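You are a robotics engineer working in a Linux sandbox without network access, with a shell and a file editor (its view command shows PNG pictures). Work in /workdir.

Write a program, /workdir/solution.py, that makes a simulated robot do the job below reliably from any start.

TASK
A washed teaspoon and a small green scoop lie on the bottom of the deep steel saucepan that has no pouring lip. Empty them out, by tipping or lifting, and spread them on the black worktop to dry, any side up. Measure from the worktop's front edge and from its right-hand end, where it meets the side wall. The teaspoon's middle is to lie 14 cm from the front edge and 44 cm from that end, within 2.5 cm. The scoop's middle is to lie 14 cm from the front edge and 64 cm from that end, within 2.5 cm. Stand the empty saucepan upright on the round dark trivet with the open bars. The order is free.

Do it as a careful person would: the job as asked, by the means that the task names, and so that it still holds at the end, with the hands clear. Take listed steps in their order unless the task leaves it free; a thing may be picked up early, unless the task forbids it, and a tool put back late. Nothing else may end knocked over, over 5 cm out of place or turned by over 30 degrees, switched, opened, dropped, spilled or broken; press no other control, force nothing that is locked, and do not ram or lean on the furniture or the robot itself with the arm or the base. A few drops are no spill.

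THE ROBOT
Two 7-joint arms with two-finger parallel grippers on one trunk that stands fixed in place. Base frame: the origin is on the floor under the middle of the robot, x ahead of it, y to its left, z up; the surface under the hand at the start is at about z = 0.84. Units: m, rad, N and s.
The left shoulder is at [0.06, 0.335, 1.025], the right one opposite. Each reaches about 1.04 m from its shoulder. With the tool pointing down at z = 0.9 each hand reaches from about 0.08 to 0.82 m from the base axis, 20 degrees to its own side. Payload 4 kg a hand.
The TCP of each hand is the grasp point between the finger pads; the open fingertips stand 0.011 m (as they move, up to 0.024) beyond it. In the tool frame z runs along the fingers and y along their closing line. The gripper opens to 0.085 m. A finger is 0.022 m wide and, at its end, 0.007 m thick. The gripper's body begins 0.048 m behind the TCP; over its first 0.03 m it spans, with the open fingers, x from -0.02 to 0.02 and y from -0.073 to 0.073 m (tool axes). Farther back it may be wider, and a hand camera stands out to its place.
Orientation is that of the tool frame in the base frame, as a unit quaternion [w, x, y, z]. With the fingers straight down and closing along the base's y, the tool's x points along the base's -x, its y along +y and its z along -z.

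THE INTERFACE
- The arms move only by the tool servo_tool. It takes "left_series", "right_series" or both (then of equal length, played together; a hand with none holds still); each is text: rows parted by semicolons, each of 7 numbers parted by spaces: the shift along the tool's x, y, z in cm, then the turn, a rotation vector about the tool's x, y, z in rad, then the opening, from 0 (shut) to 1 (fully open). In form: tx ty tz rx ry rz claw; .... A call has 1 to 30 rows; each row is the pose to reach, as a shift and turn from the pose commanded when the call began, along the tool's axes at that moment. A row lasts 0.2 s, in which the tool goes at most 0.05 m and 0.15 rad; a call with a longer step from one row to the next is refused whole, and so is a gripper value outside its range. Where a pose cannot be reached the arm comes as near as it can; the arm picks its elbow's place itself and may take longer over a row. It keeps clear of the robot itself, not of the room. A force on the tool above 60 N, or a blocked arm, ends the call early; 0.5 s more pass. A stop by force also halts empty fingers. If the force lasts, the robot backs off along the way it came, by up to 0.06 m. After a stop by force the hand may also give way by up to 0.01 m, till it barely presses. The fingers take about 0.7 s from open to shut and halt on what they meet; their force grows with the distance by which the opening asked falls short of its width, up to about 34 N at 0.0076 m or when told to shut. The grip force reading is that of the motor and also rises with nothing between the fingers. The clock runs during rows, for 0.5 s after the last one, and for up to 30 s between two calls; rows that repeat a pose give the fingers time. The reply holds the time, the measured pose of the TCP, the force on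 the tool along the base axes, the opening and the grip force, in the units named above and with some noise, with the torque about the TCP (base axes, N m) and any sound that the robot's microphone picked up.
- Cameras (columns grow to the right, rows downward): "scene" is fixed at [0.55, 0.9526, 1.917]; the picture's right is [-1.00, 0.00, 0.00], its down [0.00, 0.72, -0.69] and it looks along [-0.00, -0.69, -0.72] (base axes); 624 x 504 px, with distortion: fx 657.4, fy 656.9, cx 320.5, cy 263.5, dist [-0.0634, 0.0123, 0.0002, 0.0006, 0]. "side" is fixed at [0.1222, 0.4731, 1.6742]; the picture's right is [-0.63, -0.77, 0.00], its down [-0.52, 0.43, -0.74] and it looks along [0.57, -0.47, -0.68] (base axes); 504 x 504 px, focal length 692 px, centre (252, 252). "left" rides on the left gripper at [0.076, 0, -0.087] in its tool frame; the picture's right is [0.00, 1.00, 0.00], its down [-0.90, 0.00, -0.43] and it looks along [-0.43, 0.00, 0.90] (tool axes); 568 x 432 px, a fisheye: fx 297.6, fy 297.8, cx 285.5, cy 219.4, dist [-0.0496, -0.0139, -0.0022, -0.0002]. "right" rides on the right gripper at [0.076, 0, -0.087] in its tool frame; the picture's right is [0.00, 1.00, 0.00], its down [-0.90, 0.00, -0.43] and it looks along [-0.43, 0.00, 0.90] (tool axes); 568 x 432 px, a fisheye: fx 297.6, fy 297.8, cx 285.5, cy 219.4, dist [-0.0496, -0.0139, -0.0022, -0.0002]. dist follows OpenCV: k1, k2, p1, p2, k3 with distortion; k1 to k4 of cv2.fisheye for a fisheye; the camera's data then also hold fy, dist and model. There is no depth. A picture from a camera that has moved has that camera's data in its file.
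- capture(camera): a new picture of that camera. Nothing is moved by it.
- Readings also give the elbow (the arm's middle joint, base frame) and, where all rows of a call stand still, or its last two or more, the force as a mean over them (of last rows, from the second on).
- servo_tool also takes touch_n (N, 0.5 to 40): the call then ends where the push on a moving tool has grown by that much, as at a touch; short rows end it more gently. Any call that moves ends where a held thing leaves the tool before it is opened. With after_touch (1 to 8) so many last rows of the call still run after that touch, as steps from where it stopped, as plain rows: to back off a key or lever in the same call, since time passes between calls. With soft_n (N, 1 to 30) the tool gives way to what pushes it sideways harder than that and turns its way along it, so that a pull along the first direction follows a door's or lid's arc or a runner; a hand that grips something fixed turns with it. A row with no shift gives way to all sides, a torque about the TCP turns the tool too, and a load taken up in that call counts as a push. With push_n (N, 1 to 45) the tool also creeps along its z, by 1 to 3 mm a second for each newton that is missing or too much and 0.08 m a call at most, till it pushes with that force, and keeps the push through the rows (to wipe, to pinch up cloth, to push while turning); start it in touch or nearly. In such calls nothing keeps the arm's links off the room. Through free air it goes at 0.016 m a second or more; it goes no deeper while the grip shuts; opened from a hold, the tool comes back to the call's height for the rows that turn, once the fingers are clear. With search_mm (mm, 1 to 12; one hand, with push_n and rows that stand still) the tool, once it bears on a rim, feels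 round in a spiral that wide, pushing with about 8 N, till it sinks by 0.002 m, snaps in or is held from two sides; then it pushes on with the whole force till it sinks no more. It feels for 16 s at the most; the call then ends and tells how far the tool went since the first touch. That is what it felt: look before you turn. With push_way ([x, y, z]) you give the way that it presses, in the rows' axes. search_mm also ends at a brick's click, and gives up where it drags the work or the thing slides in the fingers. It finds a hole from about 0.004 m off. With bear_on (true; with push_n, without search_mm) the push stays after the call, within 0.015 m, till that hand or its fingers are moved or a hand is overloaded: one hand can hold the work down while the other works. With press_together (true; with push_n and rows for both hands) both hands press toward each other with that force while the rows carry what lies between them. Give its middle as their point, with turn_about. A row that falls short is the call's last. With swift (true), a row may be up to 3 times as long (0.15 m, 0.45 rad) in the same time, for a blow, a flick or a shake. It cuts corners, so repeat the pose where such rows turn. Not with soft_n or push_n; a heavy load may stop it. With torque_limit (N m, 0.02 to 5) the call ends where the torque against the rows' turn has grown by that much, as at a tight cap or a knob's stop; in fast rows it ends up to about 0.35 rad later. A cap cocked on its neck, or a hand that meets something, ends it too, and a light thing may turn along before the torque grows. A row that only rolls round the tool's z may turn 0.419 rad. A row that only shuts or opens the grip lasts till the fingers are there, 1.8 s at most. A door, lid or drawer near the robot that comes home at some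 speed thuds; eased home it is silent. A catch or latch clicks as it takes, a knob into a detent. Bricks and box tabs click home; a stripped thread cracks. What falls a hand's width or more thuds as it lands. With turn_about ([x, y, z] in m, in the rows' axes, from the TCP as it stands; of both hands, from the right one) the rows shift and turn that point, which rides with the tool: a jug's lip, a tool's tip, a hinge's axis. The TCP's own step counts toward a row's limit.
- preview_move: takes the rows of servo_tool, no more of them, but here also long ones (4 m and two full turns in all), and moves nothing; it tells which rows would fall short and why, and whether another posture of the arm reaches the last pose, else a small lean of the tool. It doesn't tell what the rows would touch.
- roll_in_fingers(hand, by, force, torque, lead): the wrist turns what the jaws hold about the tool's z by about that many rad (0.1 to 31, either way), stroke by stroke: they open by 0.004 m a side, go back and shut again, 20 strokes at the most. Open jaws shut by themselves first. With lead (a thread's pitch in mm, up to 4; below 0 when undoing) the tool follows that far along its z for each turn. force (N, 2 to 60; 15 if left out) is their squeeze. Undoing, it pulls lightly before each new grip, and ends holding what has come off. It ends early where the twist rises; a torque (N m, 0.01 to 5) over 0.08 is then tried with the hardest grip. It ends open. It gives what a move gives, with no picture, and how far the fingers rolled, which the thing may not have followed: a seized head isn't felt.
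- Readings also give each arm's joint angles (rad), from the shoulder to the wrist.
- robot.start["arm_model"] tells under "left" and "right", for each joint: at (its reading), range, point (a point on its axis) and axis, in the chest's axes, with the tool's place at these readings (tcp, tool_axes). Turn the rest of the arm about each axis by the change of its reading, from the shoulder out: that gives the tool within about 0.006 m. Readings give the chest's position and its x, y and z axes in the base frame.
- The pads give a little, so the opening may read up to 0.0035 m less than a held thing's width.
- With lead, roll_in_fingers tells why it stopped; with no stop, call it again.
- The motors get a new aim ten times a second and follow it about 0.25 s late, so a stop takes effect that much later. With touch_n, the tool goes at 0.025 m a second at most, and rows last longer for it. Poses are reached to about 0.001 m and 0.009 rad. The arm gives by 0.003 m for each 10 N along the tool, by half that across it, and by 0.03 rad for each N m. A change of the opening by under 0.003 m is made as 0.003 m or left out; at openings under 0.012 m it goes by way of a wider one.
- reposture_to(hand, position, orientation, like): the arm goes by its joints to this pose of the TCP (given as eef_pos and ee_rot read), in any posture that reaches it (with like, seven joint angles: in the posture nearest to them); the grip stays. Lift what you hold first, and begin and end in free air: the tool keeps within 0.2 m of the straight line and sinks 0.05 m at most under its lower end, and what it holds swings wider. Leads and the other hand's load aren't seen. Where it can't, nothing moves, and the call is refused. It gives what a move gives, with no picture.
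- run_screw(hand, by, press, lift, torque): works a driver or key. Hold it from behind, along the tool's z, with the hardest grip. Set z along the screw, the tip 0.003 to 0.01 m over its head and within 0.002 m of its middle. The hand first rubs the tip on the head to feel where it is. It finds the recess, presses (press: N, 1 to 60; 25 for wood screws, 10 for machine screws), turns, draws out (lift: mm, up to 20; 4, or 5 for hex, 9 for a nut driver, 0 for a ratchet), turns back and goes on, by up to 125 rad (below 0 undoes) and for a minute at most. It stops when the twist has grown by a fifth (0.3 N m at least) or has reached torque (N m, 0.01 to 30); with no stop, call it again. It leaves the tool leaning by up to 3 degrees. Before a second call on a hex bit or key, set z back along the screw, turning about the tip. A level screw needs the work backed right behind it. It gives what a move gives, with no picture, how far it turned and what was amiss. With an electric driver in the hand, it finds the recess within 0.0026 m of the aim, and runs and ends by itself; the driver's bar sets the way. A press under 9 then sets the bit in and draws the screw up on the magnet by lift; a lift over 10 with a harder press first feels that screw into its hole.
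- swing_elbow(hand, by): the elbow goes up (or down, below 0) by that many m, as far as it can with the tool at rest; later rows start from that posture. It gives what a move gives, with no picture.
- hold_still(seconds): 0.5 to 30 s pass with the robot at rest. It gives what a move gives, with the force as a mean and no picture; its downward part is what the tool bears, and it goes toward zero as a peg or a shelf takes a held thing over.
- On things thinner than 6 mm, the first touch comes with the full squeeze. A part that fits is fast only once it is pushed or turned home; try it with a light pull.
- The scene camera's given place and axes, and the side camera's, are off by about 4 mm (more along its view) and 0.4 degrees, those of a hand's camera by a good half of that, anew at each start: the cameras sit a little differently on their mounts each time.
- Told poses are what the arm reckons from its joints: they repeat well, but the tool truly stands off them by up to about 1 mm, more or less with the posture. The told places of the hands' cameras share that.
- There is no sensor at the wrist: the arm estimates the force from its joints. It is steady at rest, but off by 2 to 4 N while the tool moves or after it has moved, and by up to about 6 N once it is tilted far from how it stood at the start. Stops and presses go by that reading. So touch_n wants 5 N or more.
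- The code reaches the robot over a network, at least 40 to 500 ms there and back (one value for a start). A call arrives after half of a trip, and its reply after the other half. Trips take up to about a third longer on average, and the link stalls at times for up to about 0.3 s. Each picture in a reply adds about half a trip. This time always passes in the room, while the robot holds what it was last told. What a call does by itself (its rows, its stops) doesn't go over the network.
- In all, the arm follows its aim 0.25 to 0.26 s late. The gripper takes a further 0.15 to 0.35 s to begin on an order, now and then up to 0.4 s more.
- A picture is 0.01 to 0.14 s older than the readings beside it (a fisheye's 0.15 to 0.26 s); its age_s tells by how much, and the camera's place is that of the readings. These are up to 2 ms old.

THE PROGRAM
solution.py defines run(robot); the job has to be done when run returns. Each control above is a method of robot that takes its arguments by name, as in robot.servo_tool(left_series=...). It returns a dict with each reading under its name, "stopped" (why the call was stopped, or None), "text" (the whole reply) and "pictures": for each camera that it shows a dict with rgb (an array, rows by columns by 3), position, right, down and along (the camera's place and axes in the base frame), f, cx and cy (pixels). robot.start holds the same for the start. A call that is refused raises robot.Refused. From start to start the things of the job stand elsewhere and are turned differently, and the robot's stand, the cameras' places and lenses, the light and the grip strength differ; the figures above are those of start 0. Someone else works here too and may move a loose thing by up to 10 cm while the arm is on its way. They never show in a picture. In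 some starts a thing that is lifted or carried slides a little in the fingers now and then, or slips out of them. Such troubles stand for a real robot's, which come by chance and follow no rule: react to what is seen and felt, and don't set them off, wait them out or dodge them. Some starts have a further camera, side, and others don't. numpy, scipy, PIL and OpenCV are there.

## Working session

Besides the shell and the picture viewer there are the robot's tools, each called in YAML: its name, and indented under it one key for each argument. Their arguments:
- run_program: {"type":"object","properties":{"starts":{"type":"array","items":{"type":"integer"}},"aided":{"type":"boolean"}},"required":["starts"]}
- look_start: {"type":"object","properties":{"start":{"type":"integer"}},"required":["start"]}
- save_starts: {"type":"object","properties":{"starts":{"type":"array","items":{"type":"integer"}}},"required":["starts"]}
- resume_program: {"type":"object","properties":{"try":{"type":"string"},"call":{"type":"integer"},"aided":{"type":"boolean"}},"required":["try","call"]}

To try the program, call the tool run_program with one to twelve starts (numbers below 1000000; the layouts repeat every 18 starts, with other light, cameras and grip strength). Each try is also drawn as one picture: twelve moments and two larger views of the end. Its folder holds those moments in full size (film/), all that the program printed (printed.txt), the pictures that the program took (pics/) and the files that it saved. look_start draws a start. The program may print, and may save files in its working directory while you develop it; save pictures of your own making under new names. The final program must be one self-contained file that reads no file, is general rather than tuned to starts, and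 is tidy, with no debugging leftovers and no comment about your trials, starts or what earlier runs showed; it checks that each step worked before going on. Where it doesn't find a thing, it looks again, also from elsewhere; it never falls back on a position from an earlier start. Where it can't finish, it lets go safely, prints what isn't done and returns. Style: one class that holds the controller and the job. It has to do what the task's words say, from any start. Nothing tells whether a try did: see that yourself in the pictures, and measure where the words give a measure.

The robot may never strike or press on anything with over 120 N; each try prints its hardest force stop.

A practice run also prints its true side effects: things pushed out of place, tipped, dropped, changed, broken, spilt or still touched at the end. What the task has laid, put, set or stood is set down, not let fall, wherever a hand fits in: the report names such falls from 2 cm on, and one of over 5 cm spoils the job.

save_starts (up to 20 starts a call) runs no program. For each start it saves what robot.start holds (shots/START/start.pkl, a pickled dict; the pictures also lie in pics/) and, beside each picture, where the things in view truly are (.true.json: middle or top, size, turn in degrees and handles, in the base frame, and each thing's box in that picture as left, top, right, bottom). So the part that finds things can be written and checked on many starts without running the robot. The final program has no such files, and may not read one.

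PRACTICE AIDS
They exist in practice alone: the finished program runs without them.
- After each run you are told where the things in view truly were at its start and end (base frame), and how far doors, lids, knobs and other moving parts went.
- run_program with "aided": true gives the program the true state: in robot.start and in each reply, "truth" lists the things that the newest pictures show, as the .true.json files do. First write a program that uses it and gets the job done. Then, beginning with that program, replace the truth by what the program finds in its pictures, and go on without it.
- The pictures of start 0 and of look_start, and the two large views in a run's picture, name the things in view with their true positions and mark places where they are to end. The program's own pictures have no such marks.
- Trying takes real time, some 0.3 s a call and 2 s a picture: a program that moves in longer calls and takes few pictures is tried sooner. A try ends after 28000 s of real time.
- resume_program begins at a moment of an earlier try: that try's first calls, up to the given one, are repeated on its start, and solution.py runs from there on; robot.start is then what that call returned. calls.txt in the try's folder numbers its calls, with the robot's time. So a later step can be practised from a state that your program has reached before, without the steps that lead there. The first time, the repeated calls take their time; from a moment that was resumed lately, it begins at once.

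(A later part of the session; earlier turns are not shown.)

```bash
    grid = level_grid(near @ shift(z=UTENSIL_HEIGHT), window, window, cell)
    green, seen = sample(view, "green", grid)
    green = cv2.GaussianBlur(green * seen, (0, 0), 1.0)
    peak = cv2.blur(green, (9, 9)).max()
    mask = cv2.morphologyEx((green > 0.4 * peak).astype(np.uint8), cv2.MORPH_CLOSE, square(7))
    count, labels = cv2.connectedComponents(mask)
    if count < 2:
        return near, 0.0
    patch = labels == 1 + np.bincount(labels.ravel(), green.ravel())[1:].argmax()
    depth = distance_transform_edt(patch) * cell
    bowl = grid[depth > 0.8 * depth.max()].mean(0)
    handle = grid[patch] - bowl
    length = np.linalg.norm(handle, axis=1)
    if not (0.0085 < depth.max() < 0.02 and 0.035 < length.max() < 0.085):
        return near, 0.0
    heading = np.arctan2(*handle[length > 0.022].mean(0)[1::-1])
    return flat(*bowl[:2], near[2, 3], heading) @ shift(-SCOOP_BOWL), min(peak / 2, 1.0)


def clutter_gaps(views, worktop, pan):
    """For a grid over the worktop, the distance to the nearest thing that isn't part of the job."""
    grid = level_grid(worktop, (-OVERREACH, DEPTH), (0, 1.4), CELL)
    bare, covered = np.zeros((2, *grid.shape[:2]), bool)
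    x, y, _ = np.moveaxis(inside(worktop, grid), -1, 0)
    for view in views:
        grey, seen = sample(without(view, pan, pan_blocks(), 8), "grey", grid)
        seen &= (x > 0.01) & (x < DEPTH - 0.03) & (y > 0.03)
        if seen.any():
            dark = grey < np.median(grey[seen]) + 0.7
            bare |= seen & dark
            covered |= seen & ~dark
    taken = cv2.morphologyEx((covered & ~bare).astype(np.uint8), cv2.MORPH_OPEN, square(3))
    # A far corner counts as taken, so that a bare worktop has distances too.
    taken[-1, -1] = 1
    return (distance_transform_edt(1 - taken) - 1) * CELL
EOF
cat > src/c_job.py <<'EOF'


class SaucepanJob:
    """Finds the things, plans the arms' moves, and does the job one checked step at a time."""

    def __init__(self, robot):
        self.robot = robot
        self.state = robot.start
        self.arms = {hand: self.read_arm(hand) for hand in HANDS}
        self.openings = {hand: min(self.width(hand), FULL_OPENING) for hand in HANDS}
        self.rests = {hand: self.joints(hand) for hand in HANDS}
        self.first_tools = {hand: self.tool(hand) for hand in HANDS}
        self.first_views = {name: self.view_of(name, robot.start)
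                            for name in robot.start["pictures"]}
        self.random = np.random.default_rng(0)
        self.worktop = self.clutter = None
        self.surveyed = False
        self.places = {}
        self.done = set()
        self.mishaps = 0

    # Readings and the arms' geometry

    def tool(self, hand):
        w, x, y, z = self.state[hand + "_ee_rot"]
        return pose(self.state[hand + "_eef_pos"], Rotation.from_quat([x, y, z, w]).as_rotvec())

    def joints(self, hand):
        return np.array(self.state[hand + "_joint angles"], float)

    def width(self, hand):
        return float(self.state[hand + "_width"])

    def upward_force(self, hand):
        return float(self.state[hand + "_wrist_force"][2])

    def read_arm(self, hand):
        model = self.state["arm_model"][hand]
        axes = np.array(self.state["chest axes"])
        chest = pose(self.state["chest position"], Rotation.from_matrix(axes.T).as_rotvec())
        tool_turn = Rotation.from_matrix(np.transpose(model["tool_axes"])).as_rotvec()
        return {
            "at": np.array(model["at"]),
            "range": np.array(model["range"]),
            "tool": chest @ pose(model["tcp"], tool_turn),
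            "points": carry(chest, np.array(model["point"])),
            "axes": np.array(model["axis"]) @ axes,
        }

    def shoulder(self, hand):
        return self.arms[hand]["points"][1]

    def chain(self, hand, joints):
        """The tool's pose and the joints' points and axes at given joint angles."""
        arm = self.arms[hand]
        angles = (joints - arm["at"])[..., None]
        turns = pose(arm["points"], arm["axes"] * angles) @ pose(-arm["points"])
        total, points, axes = np.eye(4), [], []
        for index in range(7):
            total = total @ turns[..., index, :, :]
            points.append(total[..., :3, :3] @ arm["points"][index] + total[..., :3, 3])
            axes.append(total[..., :3, :3] @ arm["axes"][index])
        return total @ arm["tool"], np.stack(points, -2), np.stack(axes, -2)

    def solve(self, hand, joints, targets, rounds, freedom=1.0):
        """The joint angles that reach poses by the least motion, and by how much they miss."""
        for _ in range(rounds + 1):
            reached = joints
            tool, points, axes = self.chain(hand, joints)
            error = np.concatenate([targets[..., :3, 3] - tool[..., :3, 3],
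                                    turn_of(targets @ np.linalg.inv(tool))], -1)
            columns = np.concatenate([np.cross(axes, tool[..., None, :3, 3] - points), axes], -1)
            weighted = columns * np.reshape(freedom, (-1, 1))
            normal = np.swapaxes(columns, -1, -2) @ weighted + 1e-4 * np.eye(6)
            step = (weighted @ np.linalg.solve(normal, error[..., None]))[..., 0]
            joints = joints + step / np.maximum(np.abs(step).max(-1, keepdims=True) / 0.4, 1)
            joints[..., 3] = joints[..., 3].clip(0.05)
        return reached, np.abs(error).max(-1)

    def posture(self, hand, targets, elbow):
        """Elbow-up joint angles for poses, with the upper arm rolled by a given angle."""
        wrists = wrist_of(targets) - self.shoulder(hand)
        upward = np.sign(self.arms[hand]["axes"][0][2])
        joints = np.tile([0.0, 0.6, elbow, 1.2, 0.0, 1.0, 0.0], (len(targets), 1))
        joints[:, 0] = upward * np.arctan2(wrists[:, 1], wrists[:, 0])
        joints[:, 6] = heading_of(np.linalg.inv(self.chain(hand, joints)[0]) @ targets)
        return wrap(self.solve(hand, joints, targets, 12, (1, 1, 0, 1, 1, 1, 1))[0])

    def limbs(self, hand, joints):
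        """The tool's pose, and points along the arm from the shoulder to the TCP."""
        tool, points, _ = self.chain(hand, joints)
        knots = np.concatenate([points[..., 1::2, :], tool[..., None, :3, 3]], -2)
        shares = np.linspace(0, 1, 6)[1:, None]
        line = knots[..., :-1, None, :] * (1 - shares) + knots[..., 1:, None, :] * shares
        return tool, line.reshape(*line.shape[:-3], -1, 3)

    def load_cost(self, hand, track, pans):
        """A cost for the load on the shoulder of an arm that bears the pan along a track."""
        tool, points, _ = self.chain(hand, track)
        places = np.stack([points[..., 3, :], points[..., 5, :], tool[..., :3, 3],
                           pans[..., :3, 3]], -2)
        levers = np.linalg.norm((places - points[..., 1:2, :])[..., :2], axis=-1)
        reserve = SHOULDER_LIMIT - (levers @ MASSES).max(1)
        return np.where(reserve > 0, 3 * (0.2 - reserve).clip(0), np.inf)

    # Free room

    def room_gap(self, points):
        """How far points are from the walls, the wall cupboards and other things on the worktop."""
        x, y, z = np.moveaxis(inside(self.worktop, points), -1, 0)
        rows = np.round((x + OVERREACH) / CELL).astype(int).clip(0, self.clutter.shape[0] - 1)
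        columns = np.round(y / CELL).astype(int).clip(0, self.clutter.shape[1] - 1)
        return np.minimum.reduce([y - WALL_FITTINGS, DEPTH - x,
                                  block_gap(CUPBOARD_FRONT - x, CUPBOARD_BOTTOM - z),
                                  block_gap(self.clutter[rows, columns], z - CLUTTER_HEIGHT)])

    def arm_gap(self, hand, joints, other_joints):
        """How far an arm is from the room, from what may stand under it and from the other arm."""
        tool, line = self.limbs(hand, joints)
        other = self.limbs(OTHER[hand], other_joints)[1]
        links = line[..., :-2, :]
        return np.minimum.reduce([
            self.room_gap(links).min(-1) - LINK_RADIUS,
            links[..., 2].min(-1) - TOP - PAN_HEIGHT - LINK_RADIUS + 0.03,
            self.room_gap(carry(tool, hand_points(0.06)[::3])).min(-1),
            np.linalg.norm(line[..., None, :] - other, axis=-1).min((-1, -2)) - ARMS_APART,
        ])

    def follow(self, hand, paths, elbow):
        """The joint angles along tool paths, and a cost for nearing limits: infinite past one."""
        joints, track, worst = self.posture(hand, paths[:, 0], elbow), [], 0
        for index in range(paths.shape[1]):
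            joints, error = self.solve(hand, joints, paths[:, index], 4)
            track.append(joints)
            worst = np.maximum(worst, error)
        track = np.stack(track, 1)
        low, high = self.arms[hand]["range"].T
        slack = np.minimum(track - low, high - track).min((1, 2))
        gap = self.arm_gap(hand, track, self.rests[OTHER[hand]]).min(1)
        swing = np.abs(np.diff(track, axis=1, prepend=track[:, :1])).max((1, 2))
        strain = 2 * (0.5 - slack).clip(0) + 15 * (0.05 - gap).clip(0) + 2 * (swing - 0.4).clip(0)
        possible = (worst < 0.002) & (slack > 0.15) & (gap > 0.015) & (swing < 0.8)
        return track, np.where(possible, strain, np.inf)

    def choose(self, paths, costs, allowed=None, pans=None, batches=6):
        """The best of some tool paths that an arm can follow: its hand, index and first posture."""
        # After mishaps some chance is mixed in, so that a way that fails isn't tried for ever.
        costs = costs + self.random.random(len(costs)) * min(0.3 * self.mishaps, 1.0)
        queues = {}
        for hand in HANDS:
            spans = np.linalg.norm(wrist_of(paths) - self.shoulder(hand), axis=-1)
            near = np.flatnonzero((spans.min(1) > WRIST_REACH[0]) & (spans.max(1) < WRIST_REACH[1]))
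            queues[hand] = near[np.argsort(costs[near] + 5 * (spans[near].max(1) - 0.68).clip(0))]
        for elbow, batch in product((0.0, 0.6, -0.6), range(batches)):
            options = []
            for hand, queue in queues.items():
                picks = queue[batch * 150:][:150]
                if len(picks) and allowed:
                    picks = picks[allowed(picks)]
                if len(picks):
                    track, total = self.follow(hand, paths[picks], elbow)
                    if pans is not None:
                        total += self.load_cost(hand, track, pans[picks])
                    way = np.abs(track[:, 0] - self.joints(hand)).max(1)
                    total += costs[picks] + 0.15 * way + 0.3 * self.is_out(OTHER[hand])
                    best = total.argmin()
                    options.append((total[best], hand, picks[best], track[best, 0]))
            if options and min(options)[0] < np.inf:
                return min(options)[1:]
        return None

    # Moves

    def is_out(self, hand):
        return np.abs(self.tool(hand) - self.chain(hand, self.rests[hand])[0]).max() > 0.03

    def holds(self, hand):
        return self.openings[hand] == 0 and self.width(hand) > 0.001

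    def servo(self, hand, targets, **options):
        steps = np.linalg.inv(self.tool(hand)) @ targets
        claw = np.full((len(steps), 1), min(self.openings[hand] / FULL_OPENING, 1.0))
        rows = np.hstack([100 * steps[:, :3, 3], turn_of(steps), claw])
        series = "; ".join(" ".join(f"{number:.4f}" for number in row) for row in rows)
        self.state = self.robot.servo_tool(**{hand + "_series": series}, **options)

    def move(self, hand, targets, step=0.03, **options):
        """Takes the tool through poses till something stops it; tells whether it got to the end."""
        rows = [self.tool(hand)]
        for target in np.reshape(targets, (-1, 4, 4)):
            change = np.linalg.inv(rows[-1]) @ target
            size = max(np.linalg.norm(change[:3, 3]), np.linalg.norm(turn_of(change)) / 4)
            rows += list(between(rows[-1], target, np.linspace(0, 1, int(size / step) + 2)[1:]))
        for first in range(1, len(rows), 30):
            part = np.array(rows[first:first + 30])
            self.servo(hand, part, **options)
            if self.state["stopped"] or np.linalg.norm((self.tool(hand) - part[-1])[:3, 3]) > 0.012:
                return False
        return True

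    def go(self, hand, targets, step=0.03, **options):
        """A move that has to reach its end."""
        if not self.move(hand, targets, step, **options):
            reason = self.state["stopped"] or "out of reach"
            raise RuntimeError(f"the {hand} hand fell short ({reason})")

    def grip(self, hand, opening):
        if abs(opening - self.openings[hand]) > 0.001:
            self.openings[hand] = opening
            self.servo(hand, self.tool(hand)[None])

    def take(self, hand, name, narrowest, widest):
        """Shuts the fingers on a thing; opens them again if what they hold isn't of its width."""
        opening = self.openings[hand]
        self.grip(hand, 0.0)
        if not (self.holds(hand) and narrowest < self.width(hand) < widest):
            self.grip(hand, opening)
            raise RuntimeError(f"the fingers missed the {name}")

    def reposture(self, hand, joints, splits=2):
        target = self.chain(hand, joints)[0]
        x, y, z, w = Rotation.from_matrix(target[:3, :3]).as_quat().tolist()
        try:
            self.state = self.robot.reposture_to(hand=hand, position=target[:3, 3].tolist(),
                                                 orientation=[w, x, y, z], like=joints.tolist())
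        except self.robot.Refused:
            if not splits:
                raise
            self.reposture(hand, (self.joints(hand) + joints) / 2, splits - 1)
            self.reposture(hand, joints, splits - 1)
        if self.state["stopped"]:
            raise RuntimeError(f"the {hand} arm was stopped on its way ({self.state['stopped']})")

    def travel(self, hand, goal):
        """Takes an empty hand to a posture by the joints, over two others where it has to."""
        direct = np.linspace(self.joints(hand), goal, 4)
        low, high = self.arms[hand]["range"].T
        spread = np.outer((0, 1, 1, 0), (0.5, 1, 0.3, 1, 0.3, 1, 0))
        for count, scale in ((1, 0.0), (150, 0.15), (150, 0.3), (300, 0.5)):
            detours = scale * spread * self.random.standard_normal((count, 4, 7))
            routes = (direct + detours).clip(low, high)
            tracks = np.linspace(routes[:, :-1], routes[:, 1:], 14, axis=2).reshape(count, -1, 7)
            points = carry(self.chain(hand, tracks)[0], hand_points(self.openings[hand])[::2])
            gaps = [self.arm_gap(hand, tracks, self.joints(OTHER[hand])),
                    points[..., 2].min(-1) - TOP - 0.03]
            if "pan" in self.places:
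                gaps.append(pan_gap(self.places["pan"], points).min(-1))
            free = np.all([gap.min(1) > min(0.025, *gap[0, [0, -1]]) - 0.003 for gap in gaps], 0)
            if free.any():
                lengths = np.linalg.norm(np.diff(routes[free], axis=1), axis=-1).sum(1)
                for joints in routes[free][lengths.argmin(), 1:] if scale else [goal]:
                    self.reposture(hand, joints)
                return
        raise RuntimeError(f"there is no free way for the {hand} arm")

    def park(self, hand):
        if self.is_out(hand):
            self.travel(hand, self.rests[hand])

    def bring(self, hand, joints, opening):
        """Gets the other arm out of the way and this one to a posture."""
        self.park(OTHER[hand])
        self.travel(hand, joints)
        self.grip(hand, opening)

    def choose_rests(self):
        """Picks for each arm a folded posture, as far out to its own side as the room allows."""
        for hand, side in zip(HANDS, (1, -1)):
            over_shoulder = flat(*self.shoulder(hand)[:2], TOP + 0.31, -side * degrees(-30, 30, 5))
            joints = self.posture(hand, over_shoulder @ shift(0.31) @ aim(0), 0.0)
            gaps = self.arm_gap(hand, joints, self.rests[OTHER[hand]])
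            self.rests[hand] = joints[np.minimum(gaps, 0.03).argmax()]

    def let_go(self):
        """Sets down whatever a hand holds, and lifts the hands clear."""
        self.state = self.robot.hold_still(seconds=0.5)
        for hand in HANDS:
            if self.holds(hand):
                drop = shift(z=TOP - self.tool(hand)[2, 3])
                self.move(hand, drop @ self.tool(hand), 0.003, touch_n=7)
                self.grip(hand, self.width(hand) + 0.02)
            height = self.tool(hand)[2, 3] - TOP
            if height < 0.14:
                self.move(hand, shift(z=0.15 - height) @ self.tool(hand), 0.005, touch_n=20)

    # Looking

    def view_of(self, camera, reply):
        view = make_view(reply["pictures"][camera])
        if camera in HANDS:
            fingers_and_body = hand_blocks(np.clip(self.width(camera), 0, FULL_OPENING))[:13]
            view = without(view, self.tool(camera), fingers_and_body, 4)
        return view

    def snap(self, camera):
        return self.view_of(camera, self.robot.capture(camera=camera))

    def look(self, spot, points, distance, tried=(), slant=0.0):
        """A hand's view of points about a spot, near a given slant, from a place not yet tried."""
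        headings, slants = combinations(degrees(0, 345, 15), degrees(-10, 50, 10))
        tools = aim(headings, slants + CAMERA_PITCH - 0.17)
        eyes = spot[:3, 3] - distance * aim(headings, slants)[:, :3, 2]
        tools[:, :3, 3] = eyes - tools[:, :3, :3] @ CAMERA_PLACE
        as_at_first = carry(self.first_tools["left"] @ np.linalg.inv(tools), points)
        shown = sample(self.first_views["left"], "grey", as_at_first)[1].mean(1)
        costs = 2 * np.abs(slants - slant) + 4 * (1 - shown)
        for view in tried:
            costs += 3 * (np.linalg.norm(eyes - view["place"], axis=1) < 0.09)
        plan = self.choose(tools[:, None], costs)
        if plan is None:
            raise RuntimeError("no hand can get a view of the place")
        hand, _, joints = plan
        self.bring(hand, joints, FULL_OPENING)
        return self.snap(hand)

    def detect(self, name, view, near=None, reach=0.09):
        """The pose of a thing in a view, or None, and whether the view leaves no doubt about it."""
        if name == "pan":
            found, rim, handle = detect_pan(view, self.worktop)
            return (found if rim > 0.65 else None), rim > 0.8 and handle > 0.6
        if "pan" in self.places:
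            view = floor_and_worktop(view, self.places["pan"])
        if name == "trivet":
            found, score = detect_trivet(view, self.worktop)
            return (found if score > 0.35 else None), score > 0.55
        detector = detect_teaspoon if name == "teaspoon" else detect_scoop
        found, score = detector(view, flat(*near[:2, 3], self.floor_under(near)), reach)
        found[2, 3] = self.floor_under(found)
        return (found if score > 0.35 else None), score > 0.45

    def in_pan(self, place):
        return apart(place, self.places["pan"]) < PAN_INSIDE

    def floor_under(self, place):
        if self.in_pan(place):
            return self.places["pan"][2, 3] + PAN_FLOOR
        return TOP + TRIVET_HEIGHT * (apart(place, self.places["trivet"]) < TRIVET_RADIUS)

    def find(self, name, hints=()):
        """Finds a thing from close above: where it was, at hinted places, then all over."""
        known = [self.places[name]] if name in self.places else []
        queue = [*known, *hints, *known, *(self.worktop @ shift(x, y) for x, y in SEARCH_SPOTS)]
        points, distance = circle(TRIVET_RADIUS if name == "trivet" else 0.07, 0.0, 12), 0.26
        if name == "pan":
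            points = np.vstack([circle(PAN_RADIUS, PAN_HEIGHT, 12), handle_edge(1)[:8]])
            distance = 0.30
        tried = []
        while queue and len(tried) < 14:
            spot = queue.pop(0)
            try:
                view = self.look(spot, carry(spot, points), distance, tried)
            except RuntimeError:
                self.let_go()
                continue
            tried.append(view)
            found, sure = self.detect(name, view, spot, 0.16)
            if found is None:
                continue
            if sure and apart(found, spot) < 0.06:
                self.places[name] = found
                return view
            if sum(apart(found, pose(old["place"])) < 0.15 for old in tried) < 3:
                queue.insert(0, found)
        raise RuntimeError(f"the {name} was not found")

    def find_worktop(self):
        """Finds the worktop roughly, with the hands turned if need be; gives the views it took."""
        views = dict(self.first_views)
        for _ in range(3):
            worktop = search_worktop(views.values())
            if worktop is not None:
                self.worktop, self.clutter = worktop, clutter_gaps([], worktop, None)
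                return views
            for hand in HANDS:
                roll = -np.sign(self.joints(hand)[6]) * 1.2
                self.go(hand, self.tool(hand) @ flat(0, 0, 0, roll))
            views = {camera: self.snap(camera) for camera in views}
        raise RuntimeError("the worktop's edges were not found")

    def survey(self):
        """Measures the worktop, finds the trivet and the pan, and maps what else stands about."""
        views = self.find_worktop()
        close = [views.pop(hand) for hand in HANDS]
        for name in ("pan", "trivet"):
            sightings = [self.detect(name, view) for view in [*views.values(), *close]]
            for found, _ in sorted(sightings, key=lambda sighting: not sighting[1]):
                if found is not None:
                    self.places.setdefault(name, found)
        self.choose_rests()
        along = np.arange(0.05, 0.75, 0.03)
        border = carry(self.worktop, np.vstack([vec(0, along, 0), vec(0.6 * along, 0, 0)]))
        for x, y in MEASURING_SPOTS:
            close.append(self.look(self.worktop @ shift(x, y), border, 0.4, close[2:]))
            refined = refine_worktop(close, self.worktop)
            if refined is not None:
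                self.worktop = refined
                break
        close += [self.find("trivet"), self.find_pan()]
        self.clutter = clutter_gaps(close, self.worktop, self.places["pan"])
        self.surveyed = True
        return close[-1]

    def find_pan(self):
        """Finds the pan, and how it rests on the worktop or the trivet; gives a view from above."""
        views = [self.find("pan")]
        pan = self.places["pan"]
        raised = pan[2, 3] > TOP + TRIVET_HEIGHT / 2
        if raised or apart(pan, self.places["trivet"]) < SIDE_BY_SIDE:
            if not self.look_under(pan, views) and not raised:
                self.find("trivet")

        def fit(stance):
            return sum(sum(fit_pan(view, self.worktop, stance, UPRIGHT)[1:]) for view in views)

        self.places["pan"] = max(stances(pan, self.places["trivet"]), key=fit)
        return views[0]

    def look_under(self, pan, views):
        """Adds slanting views of the pan till the trivet is seen under it; tells whether it is."""
        rings = [detect_ring(views[0], self.worktop, pan)]
        for _ in range(3):
            views.append(self.look(pan, carry(pan, np.vstack(pan_blocks())[::4]), 0.33, views, 0.7))
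            rings.append(detect_ring(views[-1], self.worktop, pan))
            ring, score = max(rings, key=lambda sighting: sighting[1])
            if score > 0.55:
                self.places["trivet"] = ring
                return True
        return False

    def spot_trivet(self, view):
        """Follows the trivet if a view shows it moved; tells whether the view shows it at all."""
        found, sure = self.detect("trivet", view)
        if sure and apart(found, self.places["trivet"]) > 0.015:
            self.places["trivet"] = found
        return sure

    def check_pan(self, view):
        """Makes sure that the pan has not been moved; gives its pose as a view shows it."""
        found = fit_pan(view, self.worktop, self.places["pan"], AT_REST)[0]
        view = without_walls(view, self.worktop)
        rim = outline_fit(view, rim_outline(), found[None], 0.002, least=0.15)[0]
        if rim < 0.4 or apart(found, self.places["pan"]) > 0.012:
            raise RuntimeError("the pan is no longer where it was")
        return found

    # The utensils

    def goal(self, name):
        return self.worktop @ shift(*GOALS[name])

    def check_laid(self, name):
        """Looks whether a utensil that was laid down lies at its goal."""
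        self.done.discard(name)
        self.find(name, [self.places["pan"]])
        place = self.places[name]
        if apart(place, self.goal(name)) < LAID_WITHIN and not self.in_pan(place):
            self.done.add(name)

    def grasps(self, name):
        """The best ways to take a utensil where it lies: holds, openings, widths and costs."""
        place, pan = self.places[name], self.places["pan"]
        others = [carry(self.places[other], utensil_points(other)) for other in GOALS
                  if other != name and other in self.places]
        found = []
        for grip, (offset, slack, price) in product(GRIPS[name], JAW_SETTINGS):
            along, width, highest, skew, grip_price = grip
            opening = width + 2 * slack
            twists = np.linspace(-skew, skew, 5 if skew > 0.3 else 3)
            flip, twist, tilt, lean = combinations((0, np.pi), twists, *[degrees(-36, 36, 6)] * 2)
            holds = flat(along, 0, 0.008, flip + twist) @ shift(y=offset) @ aim(0, tilt, lean)
            points, shut = hand_points(opening), hand_points(width)
            lowest = carry(holds, np.vstack([points, shut]))[..., 2].min(1)
            holds = holds @ shift(z=(lowest - 0.001) / -holds[:, 2, 2])
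            tips = (holds @ shift(z=shut[:, 2].max()))[:, 2, 3]
            placed = carry(place @ holds, points)
            gaps = pan_gap(pan, placed, self.in_pan(place)).min(1)
            costs = (price + grip_price + 0.6 * np.abs(tilt) + 1.5 * np.abs(lean)
                     + 0.6 * np.abs(twist) + 150 * (0.011 - gaps).clip(0))
            for other in others:
                fingertips = placed[:, points[:, 2] > 0.015, None]
                nearest = np.linalg.norm(fingertips - other, axis=-1).min((1, 2))
                costs += 150 * (0.012 - nearest).clip(0)
            keep = (gaps > 0.002) & (tips < highest)
            found += [(hold, opening, width, cost) for hold, cost in zip(holds[keep], costs[keep])]
        found.sort(key=lambda grasp: grasp[-1])
        return [grasp for grasp in found if grasp[-1] < found[0][-1] + 1.3 + 0.2 * self.mishaps]

    def plan_fetch(self, name, grasps, pan, batches=6):
        """A plan to lay a utensil at its goal with the pan standing at a given pose, or None."""
        place, lifts = self.places[name], [PAN_HEIGHT + 0.015, 0.03]
        high = shift(z=lifts[0])
        if self.in_pan(place):
            place, lifts = pan @ np.linalg.inv(self.places["pan"]) @ place, lifts[:1]
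        turns, lifts = combinations(degrees(-90, 90, 30), lifts)
        goals = flat(*self.goal(name)[:3, 3], heading_of(place) + turns)
        across = between(shift(z=lifts) @ place, shift(z=lifts + place[2, 3] - TOP) @ goals,
                         np.linspace(0, 1, 8))
        starts = np.broadcast_to([high @ place, place], (len(goals), 2, 4, 4))
        ways = np.concatenate([starts, across, goals[:, None], (high @ goals)[:, None]], axis=1)
        gaps = pan_gap(pan, carry(ways[:, 2:], utensil_points(name))).min(2)
        free = np.flatnonzero(gaps.min(1) > np.minimum(0.008, gaps[:, 0] - 0.001))
        if not grasps or not len(free):
            return None
        grasp, way = combinations(np.arange(len(grasps)), free)
        holds, openings, widths, costs = map(np.array, zip(*grasps))
        paths = ways[way] @ holds[grasp, None]

        def clears_pan(picks):
            return pan_gap(pan, carry(paths[picks, 3:], hand_points(0.05))).min((1, 2)) > 0.008

        costs = costs[grasp] + 0.3 * np.abs(turns[way]) + 4 * lifts[way]
        plan = self.choose(paths, costs, clears_pan, batches=batches)
        if plan is None:
            return None
        hand, index, joints = plan
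        return hand, joints, paths[index], openings[grasp[index]], widths[grasp[index]]

    def check_in_pan(self, name, view):
        """Makes sure that neither the pan nor a utensil in it has been moved."""
        self.check_pan(view)
        place = self.places[name]
        shown = sample(view, "grey", carry(place[None], utensil_points(name)))[1].all()
        found, sure = self.detect(name, view, self.places["pan"])
        if shown and sure and apart(found, place) > 0.02:
            raise RuntimeError(f"the {name} is no longer where it was")

    def fetch(self, name, hand, joints, path, opening, width):
        """Picks a utensil up, lays it at its goal and looks where it lies."""
        above, grasp, *across, goal, away = path
        self.bring(hand, joints, opening)
        if self.in_pan(self.places[name]):
            self.check_in_pan(name, self.snap(hand))
        self.go(hand, [above, shift(z=0.006) @ grasp], 0.005, touch_n=8)
        self.move(hand, shift(z=-0.005) @ grasp, 0.0015, touch_n=6)
        # The fingertips are to end on the floor when shut, though they swing and may stand aslant.
        lowest = [carry(grasp, hand_points(span))[:, 2].min() for span in (opening, width)]
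        height = self.tool(hand)[2, 3] + max(lowest[0] - lowest[1] + 0.0005, -0.0015)
        self.go(hand, shift(z=0.005) @ self.tool(hand))
        self.go(hand, shift(z=height - grasp[2, 3]) @ grasp)
        self.take(hand, name, width / 2 - 0.003, width + 0.008)
        self.go(hand, across[0], 0.015)
        self.go(hand, [*across[1:], shift(z=0.015) @ goal], 0.025)
        if not self.holds(hand):
            raise RuntimeError(f"the {name} slipped out")
        self.move(hand, shift(z=-0.005) @ goal, 0.002, touch_n=6)
        self.grip(hand, opening)
        self.places[name] = self.goal(name)
        self.move(hand, [shift(z=0.02) @ goal, away], 0.02)
        self.check_laid(name)

    # The pan

    def stand(self):
        """Where the pan is to stand: on the trivet's middle, but clear of the back wall."""
        x, y, z = inside(self.worktop, self.places["trivet"][:3, 3])
        return self.worktop @ shift(min(x, DEPTH - PAN_RADIUS - 0.009), y, z)

    def pan_ways(self, pan, ends, lift):
        """The poses for which a hand takes the pan to each of some ends; which ways are free."""
        sag = PAN_INSIDE * tilt_of(pan)
        start = shift(z=max(TOP + lift + sag - pan[2, 3], 0.012)) @ pan
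        across = between(start, shift(z=TOP + lift - ends[:, 2, 3]) @ ends, np.linspace(0, 1, 10))
        high = shift(z=0.07)
        starts = np.broadcast_to([high @ pan, pan], (len(ends), 2, 4, 4))
        ways = np.concatenate([starts, across, ends[:, None], (high @ ends)[:, None]], axis=1)
        gaps = self.room_gap(carry(ways[:, 1:-1], np.vstack(pan_blocks()))).min(2)
        return ways, gaps.min(1) > np.minimum(0.004, gaps[:, 0] - 0.002)

    def plan_carry(self, pan, batches=6):
        """A plan to take the pan by its handle from a given pose to the trivet, or None."""
        turns = degrees(-120, 120, 8)
        ends = flat(*self.stand()[:3, 3], heading_of(pan) + turns)
        ways, free = self.pan_ways(pan, ends, TRIVET_HEIGHT + 0.026)
        goals = np.array([self.goal(name)[:3, 3] for name in GOALS])
        overhang = np.array([(0.07 - pan_gap(end, goals).min()).clip(0) for end in ends])
        ways, costs = ways[free], (0.3 * np.abs(turns) + 10 * overhang)[free]
        plan = self.choose(ways @ HANDLE_HOLD, costs, pans=ways, batches=batches)
        if plan is None:
            return None
        hand, index, joints = plan
        return hand, joints, ways[index]

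    def set_pan_down(self, hand, end, opening):
        """Lowers the pan till it touches and on till the hand no longer bears it, and leaves it."""
        if not self.holds(hand):
            raise RuntimeError("the pan slipped out")
        hanging = self.upward_force(hand)
        self.move(hand, shift(z=-0.003) @ end, 0.002, touch_n=7)
        for _ in range(6):
            if self.upward_force(hand) < hanging + PAN_WEIGHT:
                self.go(hand, shift(z=-0.003) @ self.tool(hand))
        self.grip(hand, opening)
        self.move(hand, shift(z=0.07) @ self.tool(hand), 0.015)

    def carry_pan(self, hand, joints, way):
        """Carries the pan by its handle toward the trivet, watching both, and sets it down."""
        above, start, lifted, *_, over, _, _ = way
        self.bring(hand, joints, HANDLE_OPENING)
        self.check_pan(self.snap(hand))
        self.go(hand, [above, start] @ HANDLE_HOLD, 0.005, touch_n=8)
        seen = np.linalg.inv(self.tool(hand)) @ self.check_pan(self.snap(hand))
        self.take(hand, "pan's handle", 0.014, 0.03)
        pan = lifted
        self.go(hand, pan @ HANDLE_HOLD, 0.006)
        for _ in range(20):
            view = self.snap(hand)
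            sag = measure_sag(view, self.worktop, self.tool(hand) @ seen)
            hold = sagging(-sag) @ HANDLE_HOLD
            self.places["pan"] = self.tool(hand) @ np.linalg.inv(hold)
            self.spot_trivet(view)
            stop = flat(*self.stand()[:2, 3], over[2, 3], heading_of(over))
            if np.abs(self.tool(hand) - pan @ hold).max() > 0.02:
                self.go(hand, pan @ hold, 0.006)
            # A pan that has slid far is set down and taken anew while there is room for that.
            if np.allclose(pan, stop) or (sag > 0.1 and apart(pan, stop) > SIDE_BY_SIDE + 0.01):
                break
            turn = np.linalg.norm(turn_of(np.linalg.inv(pan) @ stop))
            legs = np.ceil(max(apart(pan, stop) / 0.06, turn / 0.35, 1))
            pan = between(pan, stop, [1 / legs])[0]
            self.go(hand, pan @ hold, 0.012)
        height = TOP + TRIVET_HEIGHT * np.allclose(pan, stop)
        self.places["pan"] = flat(*pan[:2, 3], height, heading_of(pan))
        self.set_pan_down(hand, self.places["pan"] @ hold, HANDLE_OPENING)

    def turning_ways(self):
        """The free ways to set the pan down turned, by its place, the most promising first."""
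        pan, trivet = self.places["pan"], self.places["trivet"]
        x, y, turns = combinations((-0.04, 0, 0.05), (-0.06, 0, 0.06), degrees(-175, 175, 14))
        spots = carry(self.worktop, inside(self.worktop, pan[:3, 3]) + vec(x, y, 0))
        ends = flat(spots[:, 0], spots[:, 1], TOP, heading_of(pan) + turns)
        lift = 0.022 + TRIVET_HEIGHT * (apart(pan, trivet) < SIDE_BY_SIDE)
        ways, free = self.pan_ways(pan, ends, lift)
        free &= apart(ends, trivet) > SIDE_BY_SIDE + 0.01
        free &= inside(self.worktop, spots)[:, 0] > 0.13
        for name, length in LENGTHS.items():
            free &= apart(ends, self.goal(name)) > PAN_RADIUS + length / 2 + 0.02
            if not self.in_pan(self.places[name]):
                free &= apart(ends, self.places[name]) > PAN_RADIUS + length / 2 + 0.02
        # The handle is to point at the shoulder of the arm that will carry the pan to the trivet.
        shoulder = min(map(self.shoulder, HANDS), key=lambda point: apart(pose(point), trivet))
        askew = wrap(heading_of(ends) - np.arctan2(*(shoulder - spots).T[1::-1]))
        costs = np.abs(askew) + 6 * np.hypot(x, y) + 0.1 * np.abs(turns)
        return ways[free][np.argsort(costs[free])]

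    def plan_turn(self, serves):
        """A plan to move the pan by its rim, if possible to a pose that serves the next step."""
        angle, side, tilt = combinations(degrees(50, 310, 20), (-1, 1), degrees(-12, 12, 12))
        holds = flat(0, 0, 0, angle) @ shift(*RIM_HOLD) @ aim(side * np.pi / 2, tilt)
        costs = np.abs(np.sin(angle)) + 2 * np.abs(tilt)
        plans = []
        for way in self.turning_ways():
            paths = way @ holds[:, None]
            plan = self.choose(paths, costs, pans=np.broadcast_to(way, paths.shape))
            if plan:
                hand, index, joints = plan
                plans.append((hand, joints, paths[index], way[-2]))
                if serves(way[-2]):
                    return plans[-1]
        if not plans:
            raise RuntimeError("no hand can take the pan by its rim")
        self.mishaps += 1
        return plans[self.random.integers(len(plans))]

    def turn_pan(self, hand, joints, path, pan):
        """Lifts the pan a little by its rim and sets it down at another pose."""
        above, grasp, *across, end, _ = path
        self.bring(hand, joints, RIM_OPENING)
        self.check_pan(self.snap(hand))
        self.go(hand, [above, grasp], 0.005, touch_n=8)
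        self.check_pan(self.snap(hand))
        self.take(hand, "pan's rim", 0.0, 0.011)
        self.go(hand, across[0], 0.006)
        self.go(hand, across[1:], 0.015)
        self.places["pan"] = pan
        self.set_pan_down(hand, end, RIM_OPENING)

    # The job

    def take_stock(self):
        """Looks where the pan and the utensils still to be laid are; gives the view of the pan."""
        self.done.discard("pan")
        view = self.find_pan() if self.surveyed else self.survey()
        pan = self.places["pan"]
        if apart(pan, self.stand()) < STOOD_WITHIN:
            self.done.add("pan")
        for name in GOALS:
            if name not in self.done:
                found, sure = self.detect(name, view, pan, 0.05)
                if sure and self.in_pan(found):
                    self.places[name] = found
                else:
                    self.find(name, [pan, self.goal(name)])
        return view

    def step(self):
        """Does the next thing that is needed; tells whether all was seen to be in place."""
        view = self.take_stock()
        pan = self.places["pan"]
        grasps = {name: self.grasps(name) for name in GOALS if name not in self.done}
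        for name in grasps:
            plan = self.plan_fetch(name, grasps[name], pan)
            if plan:
                self.fetch(name, *plan)
                return False
        stuck = [name for name in grasps if self.in_pan(self.places[name])]
        if stuck:
            self.turn_pan(*self.plan_turn(
                lambda end: any(self.plan_fetch(name, grasps[name], end, 1) for name in stuck)))
        elif "pan" not in self.done:
            if apart(pan, self.places["trivet"]) > SIDE_BY_SIDE and not self.spot_trivet(view):
                self.find("trivet")
            plan = self.plan_carry(pan)
            if plan:
                self.carry_pan(*plan)
            else:
                self.turn_pan(*self.plan_turn(lambda end: self.plan_carry(end, 1)))
        elif grasps:
            raise RuntimeError(f"no hand can take the {' or the '.join(grasps)}")
        else:
            for name in GOALS:
                self.check_laid(name)
        return self.done == {*GOALS, "pan"}

    def work(self):
        """Repeats steps till all is in place or too much has gone wrong, then clears the hands."""
        troubles = (RuntimeError, ValueError, self.robot.Refused)
        for _ in range(MOST_STEPS):
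            try:
                if self.mishaps > MOST_MISHAPS or self.step():
                    break
            except troubles as trouble:
                print(f"Trouble: {trouble}.")
                self.mishaps += 1
                self.let_go()
        if self.worktop is not None:
            for hand in HANDS:
                try:
                    self.park(hand)
                except troubles as trouble:
                    print(f"The {hand} arm stays where it is: {trouble}.")
        left = [name for name in (*GOALS, "pan") if name not in self.done]
        print(f"Not in place: the {', the '.join(left)}." if left else "All is in place.")


def run(robot):
    SaucepanJob(robot).work()
EOF
cat > /tmp/ed1.py <<'EOF'
exec(open('/workdir/dev/ed.py').read())
between_(A,'"""Lifts a teaspoon','def vec(','''"""Lifts a teaspoon and a scoop out of a saucepan, lays them out, and stands the pan on a trivet.

Poses are 4 x 4 matrices in the robot's base frame, and most helpers take whole arrays of them.
The worktop's frame has its origin in the front right corner, x pointing to the back wall and y
along the front edge. The pan's frame has its origin under its middle and x along the handle.
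A utensil's frame has its origin under its middle and x pointing from the bowl to the handle.
A hold is the tool's pose in the frame of the thing that it holds.
"""
from itertools import product

import cv2
import numpy as np
from scipy.ndimage import distance_transform_edt, maximum_filter1d
from scipy.spatial.transform import Rotation

# The job: the utensils' places in the worktop's frame, what counts as done, and when to give up.
GOALS = {"teaspoon": (0.14, 0.44), "scoop": (0.14, 0.64)}
LAID_WITHIN, STOOD_WITHIN = 0.012, 0.02
MOST_STEPS, MOST_MISHAPS = 30, 12

# The robot.
HANDS = ("left", "right")
OTHER = {"left": "right", "right": "left"}
FULL_OPENING, HANDLE_OPENING, RIM_OPENING = 0.085, 0.065, 0.036
CAMERA_PLACE, CAMERA_PITCH = (0.076, 0.0, -0.087), 0.443
WRIST_TO_TCP, WRIST_REACH = 0.31, (0.27, 0.728)
LINK_RADIUS, ARMS_APART = 0.055, 0.17
# The masses borne at the elbow, the wrist, the TCP and the pan, and the kg m that a shoulder holds.
MASSES, SHOULDER_LIMIT = (1.99, 1.97, 1.07, 0.65), 3.45

# The kitchen, in the worktop's frame but for the height of its top.
TOP, DEPTH, WALL_JOINT = 0.84, 0.70, 0.003
CUPBOARD_FRONT, CUPBOARD_BOTTOM = 0.35, 0.55
WALL_FITTINGS, CLUTTER_HEIGHT = 0.045, 0.13
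# The map of clutter: its cell, and how far it reaches beyond the front edge.
CELL, OVERREACH = 0.01, 0.3
# The places over which a hand looks to measure the worktop's edges, and to search the whole of it.
MEASURING_SPOTS = ((0.15, 0.3), (0.15, 0.55), (0.25, 0.2), (0.12, 0.4), (0.3, 0.3))
SEARCH_SPOTS = ((0.3, 0.65), (0.45, 0.35), (0.15, 0.35), (0.5, 0.7), (0.15, 0.7), (0.3, 0.95),
                (0.3, 0.15))

# The pan and the trivet.
PAN_RADIUS, PAN_INSIDE, PAN_FLOOR_RADIUS = 0.090, 0.083, 0.078
RIM_RADIUS, PAN_HEIGHT, PAN_FLOOR = 0.0878, 0.096, 0.005
HANDLE_END, PAN_WEIGHT = 0.256, 5.5
TRIVET_RADIUS, TRIVET_HEIGHT = 0.090, 0.018
BAR_PITCH, BAR_WIDTH = 0.0205, 0.008
SIDE_BY_SIDE = PAN_RADIUS + TRIVET_RADIUS + 0.01
# The freedom of a fit to the pan, in three shifts and three turns.
AT_REST = (0.004, 0.004, 0.002, 0, 0, 0.02)
UPRIGHT = (0.004, 0.004, 0.005, 0, 0, 0.03)
ASLANT = (0.004, 0.004, 0.004, 0.1, 0.1, 0.03)

# The utensils.
LENGTHS = {"teaspoon": 0.14, "scoop": 0.08}
UTENSIL_HEIGHT, SCOOP_BOWL = 0.012, -0.026
# Where a utensil can be taken: the place along it, its width there, the greatest height of the
# fingertips, the greatest skew of the jaws, and a cost.
GRIPS = {
    "teaspoon": [(0.01, 0.007, 0.008, 0.15, 0.0), (-0.01, 0.005, 0.008, 0.15, 0.3),
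                 (0.03, 0.008, 0.008, 0.15, 0.5)],
    "scoop": [(SCOOP_BOWL, 0.028, 0.012, 0.6, 0.0), (0.003, 0.012, 0.012, 0.15, 0.5)],
}
# How the jaws can stand round it: their offset to one side, the mean room on a side, and a cost.
JAW_SETTINGS = ((0.0, 0.009, 0.0), (-0.006, 0.015, 0.15), (0.006, 0.015, 0.15),
                (-0.012, 0.021, 0.3), (0.012, 0.021, 0.3), (0.0, 0.005, 0.6))


''')
sub(A,'def wrap(angle):','''def wrist_of(tools):
    return tools[..., :3, 3] - WRIST_TO_TCP * tools[..., :3, 2]


def wrap(angle):''')
H='/workdir/dev/harness.py'
sub(H,'without(v,carry(tool_of(d,c),hand_blocks(0.085)[:13]),4)','without(v,tool_of(d,c),hand_blocks(0.085)[:13],4)')
sub(H,'without(v,carry(T,hand_blocks(opening)[:13]),4)','without(v,T,hand_blocks(opening)[:13],4)')
sub('/workdir/dev/fake.py','dict(s.first_views[c][1])','dict(s.first_views[c])')
sub('/workdir/dev/sab.py','''    def spot_trivet(s, view, pan):
        if s.blind: s.places["pan"] = pan; return False
        return super().spot_trivet(view, pan)''','''    def spot_trivet(s, view):
        return False if s.blind else super().spot_trivet(view)''')
EOF
python3 /tmp/ed1.py; ./build.sh final; awk 'length>100 {print FNR": "$0}' solution.py
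cp /tmp/f1.txt /tmp/g1.txt; cp /tmp/f2.txt /tmp/g2.txt
(OMP_NUM_THREADS=1 python3 dev/fake.py 0 1 2 3 4 5 6 7 8 > /tmp/f1.txt 2>&1 &) ; OMP_NUM_THREADS=1 python3 dev/fake.py 9 10 11 12 13 14 15 16 17 > /tmp/f2.txt 2>&1; sleep 8; diff <(cat /tmp/f1.txt /tmp/f2.txt | sed 's/cpu[0-9]*//') <(cat /tmp/g1.txt /tmp/g2.txt | sed 's/cpu[0-9]*//') | cut -c1-200 | head -30
```

```text
1373 solution.py
```

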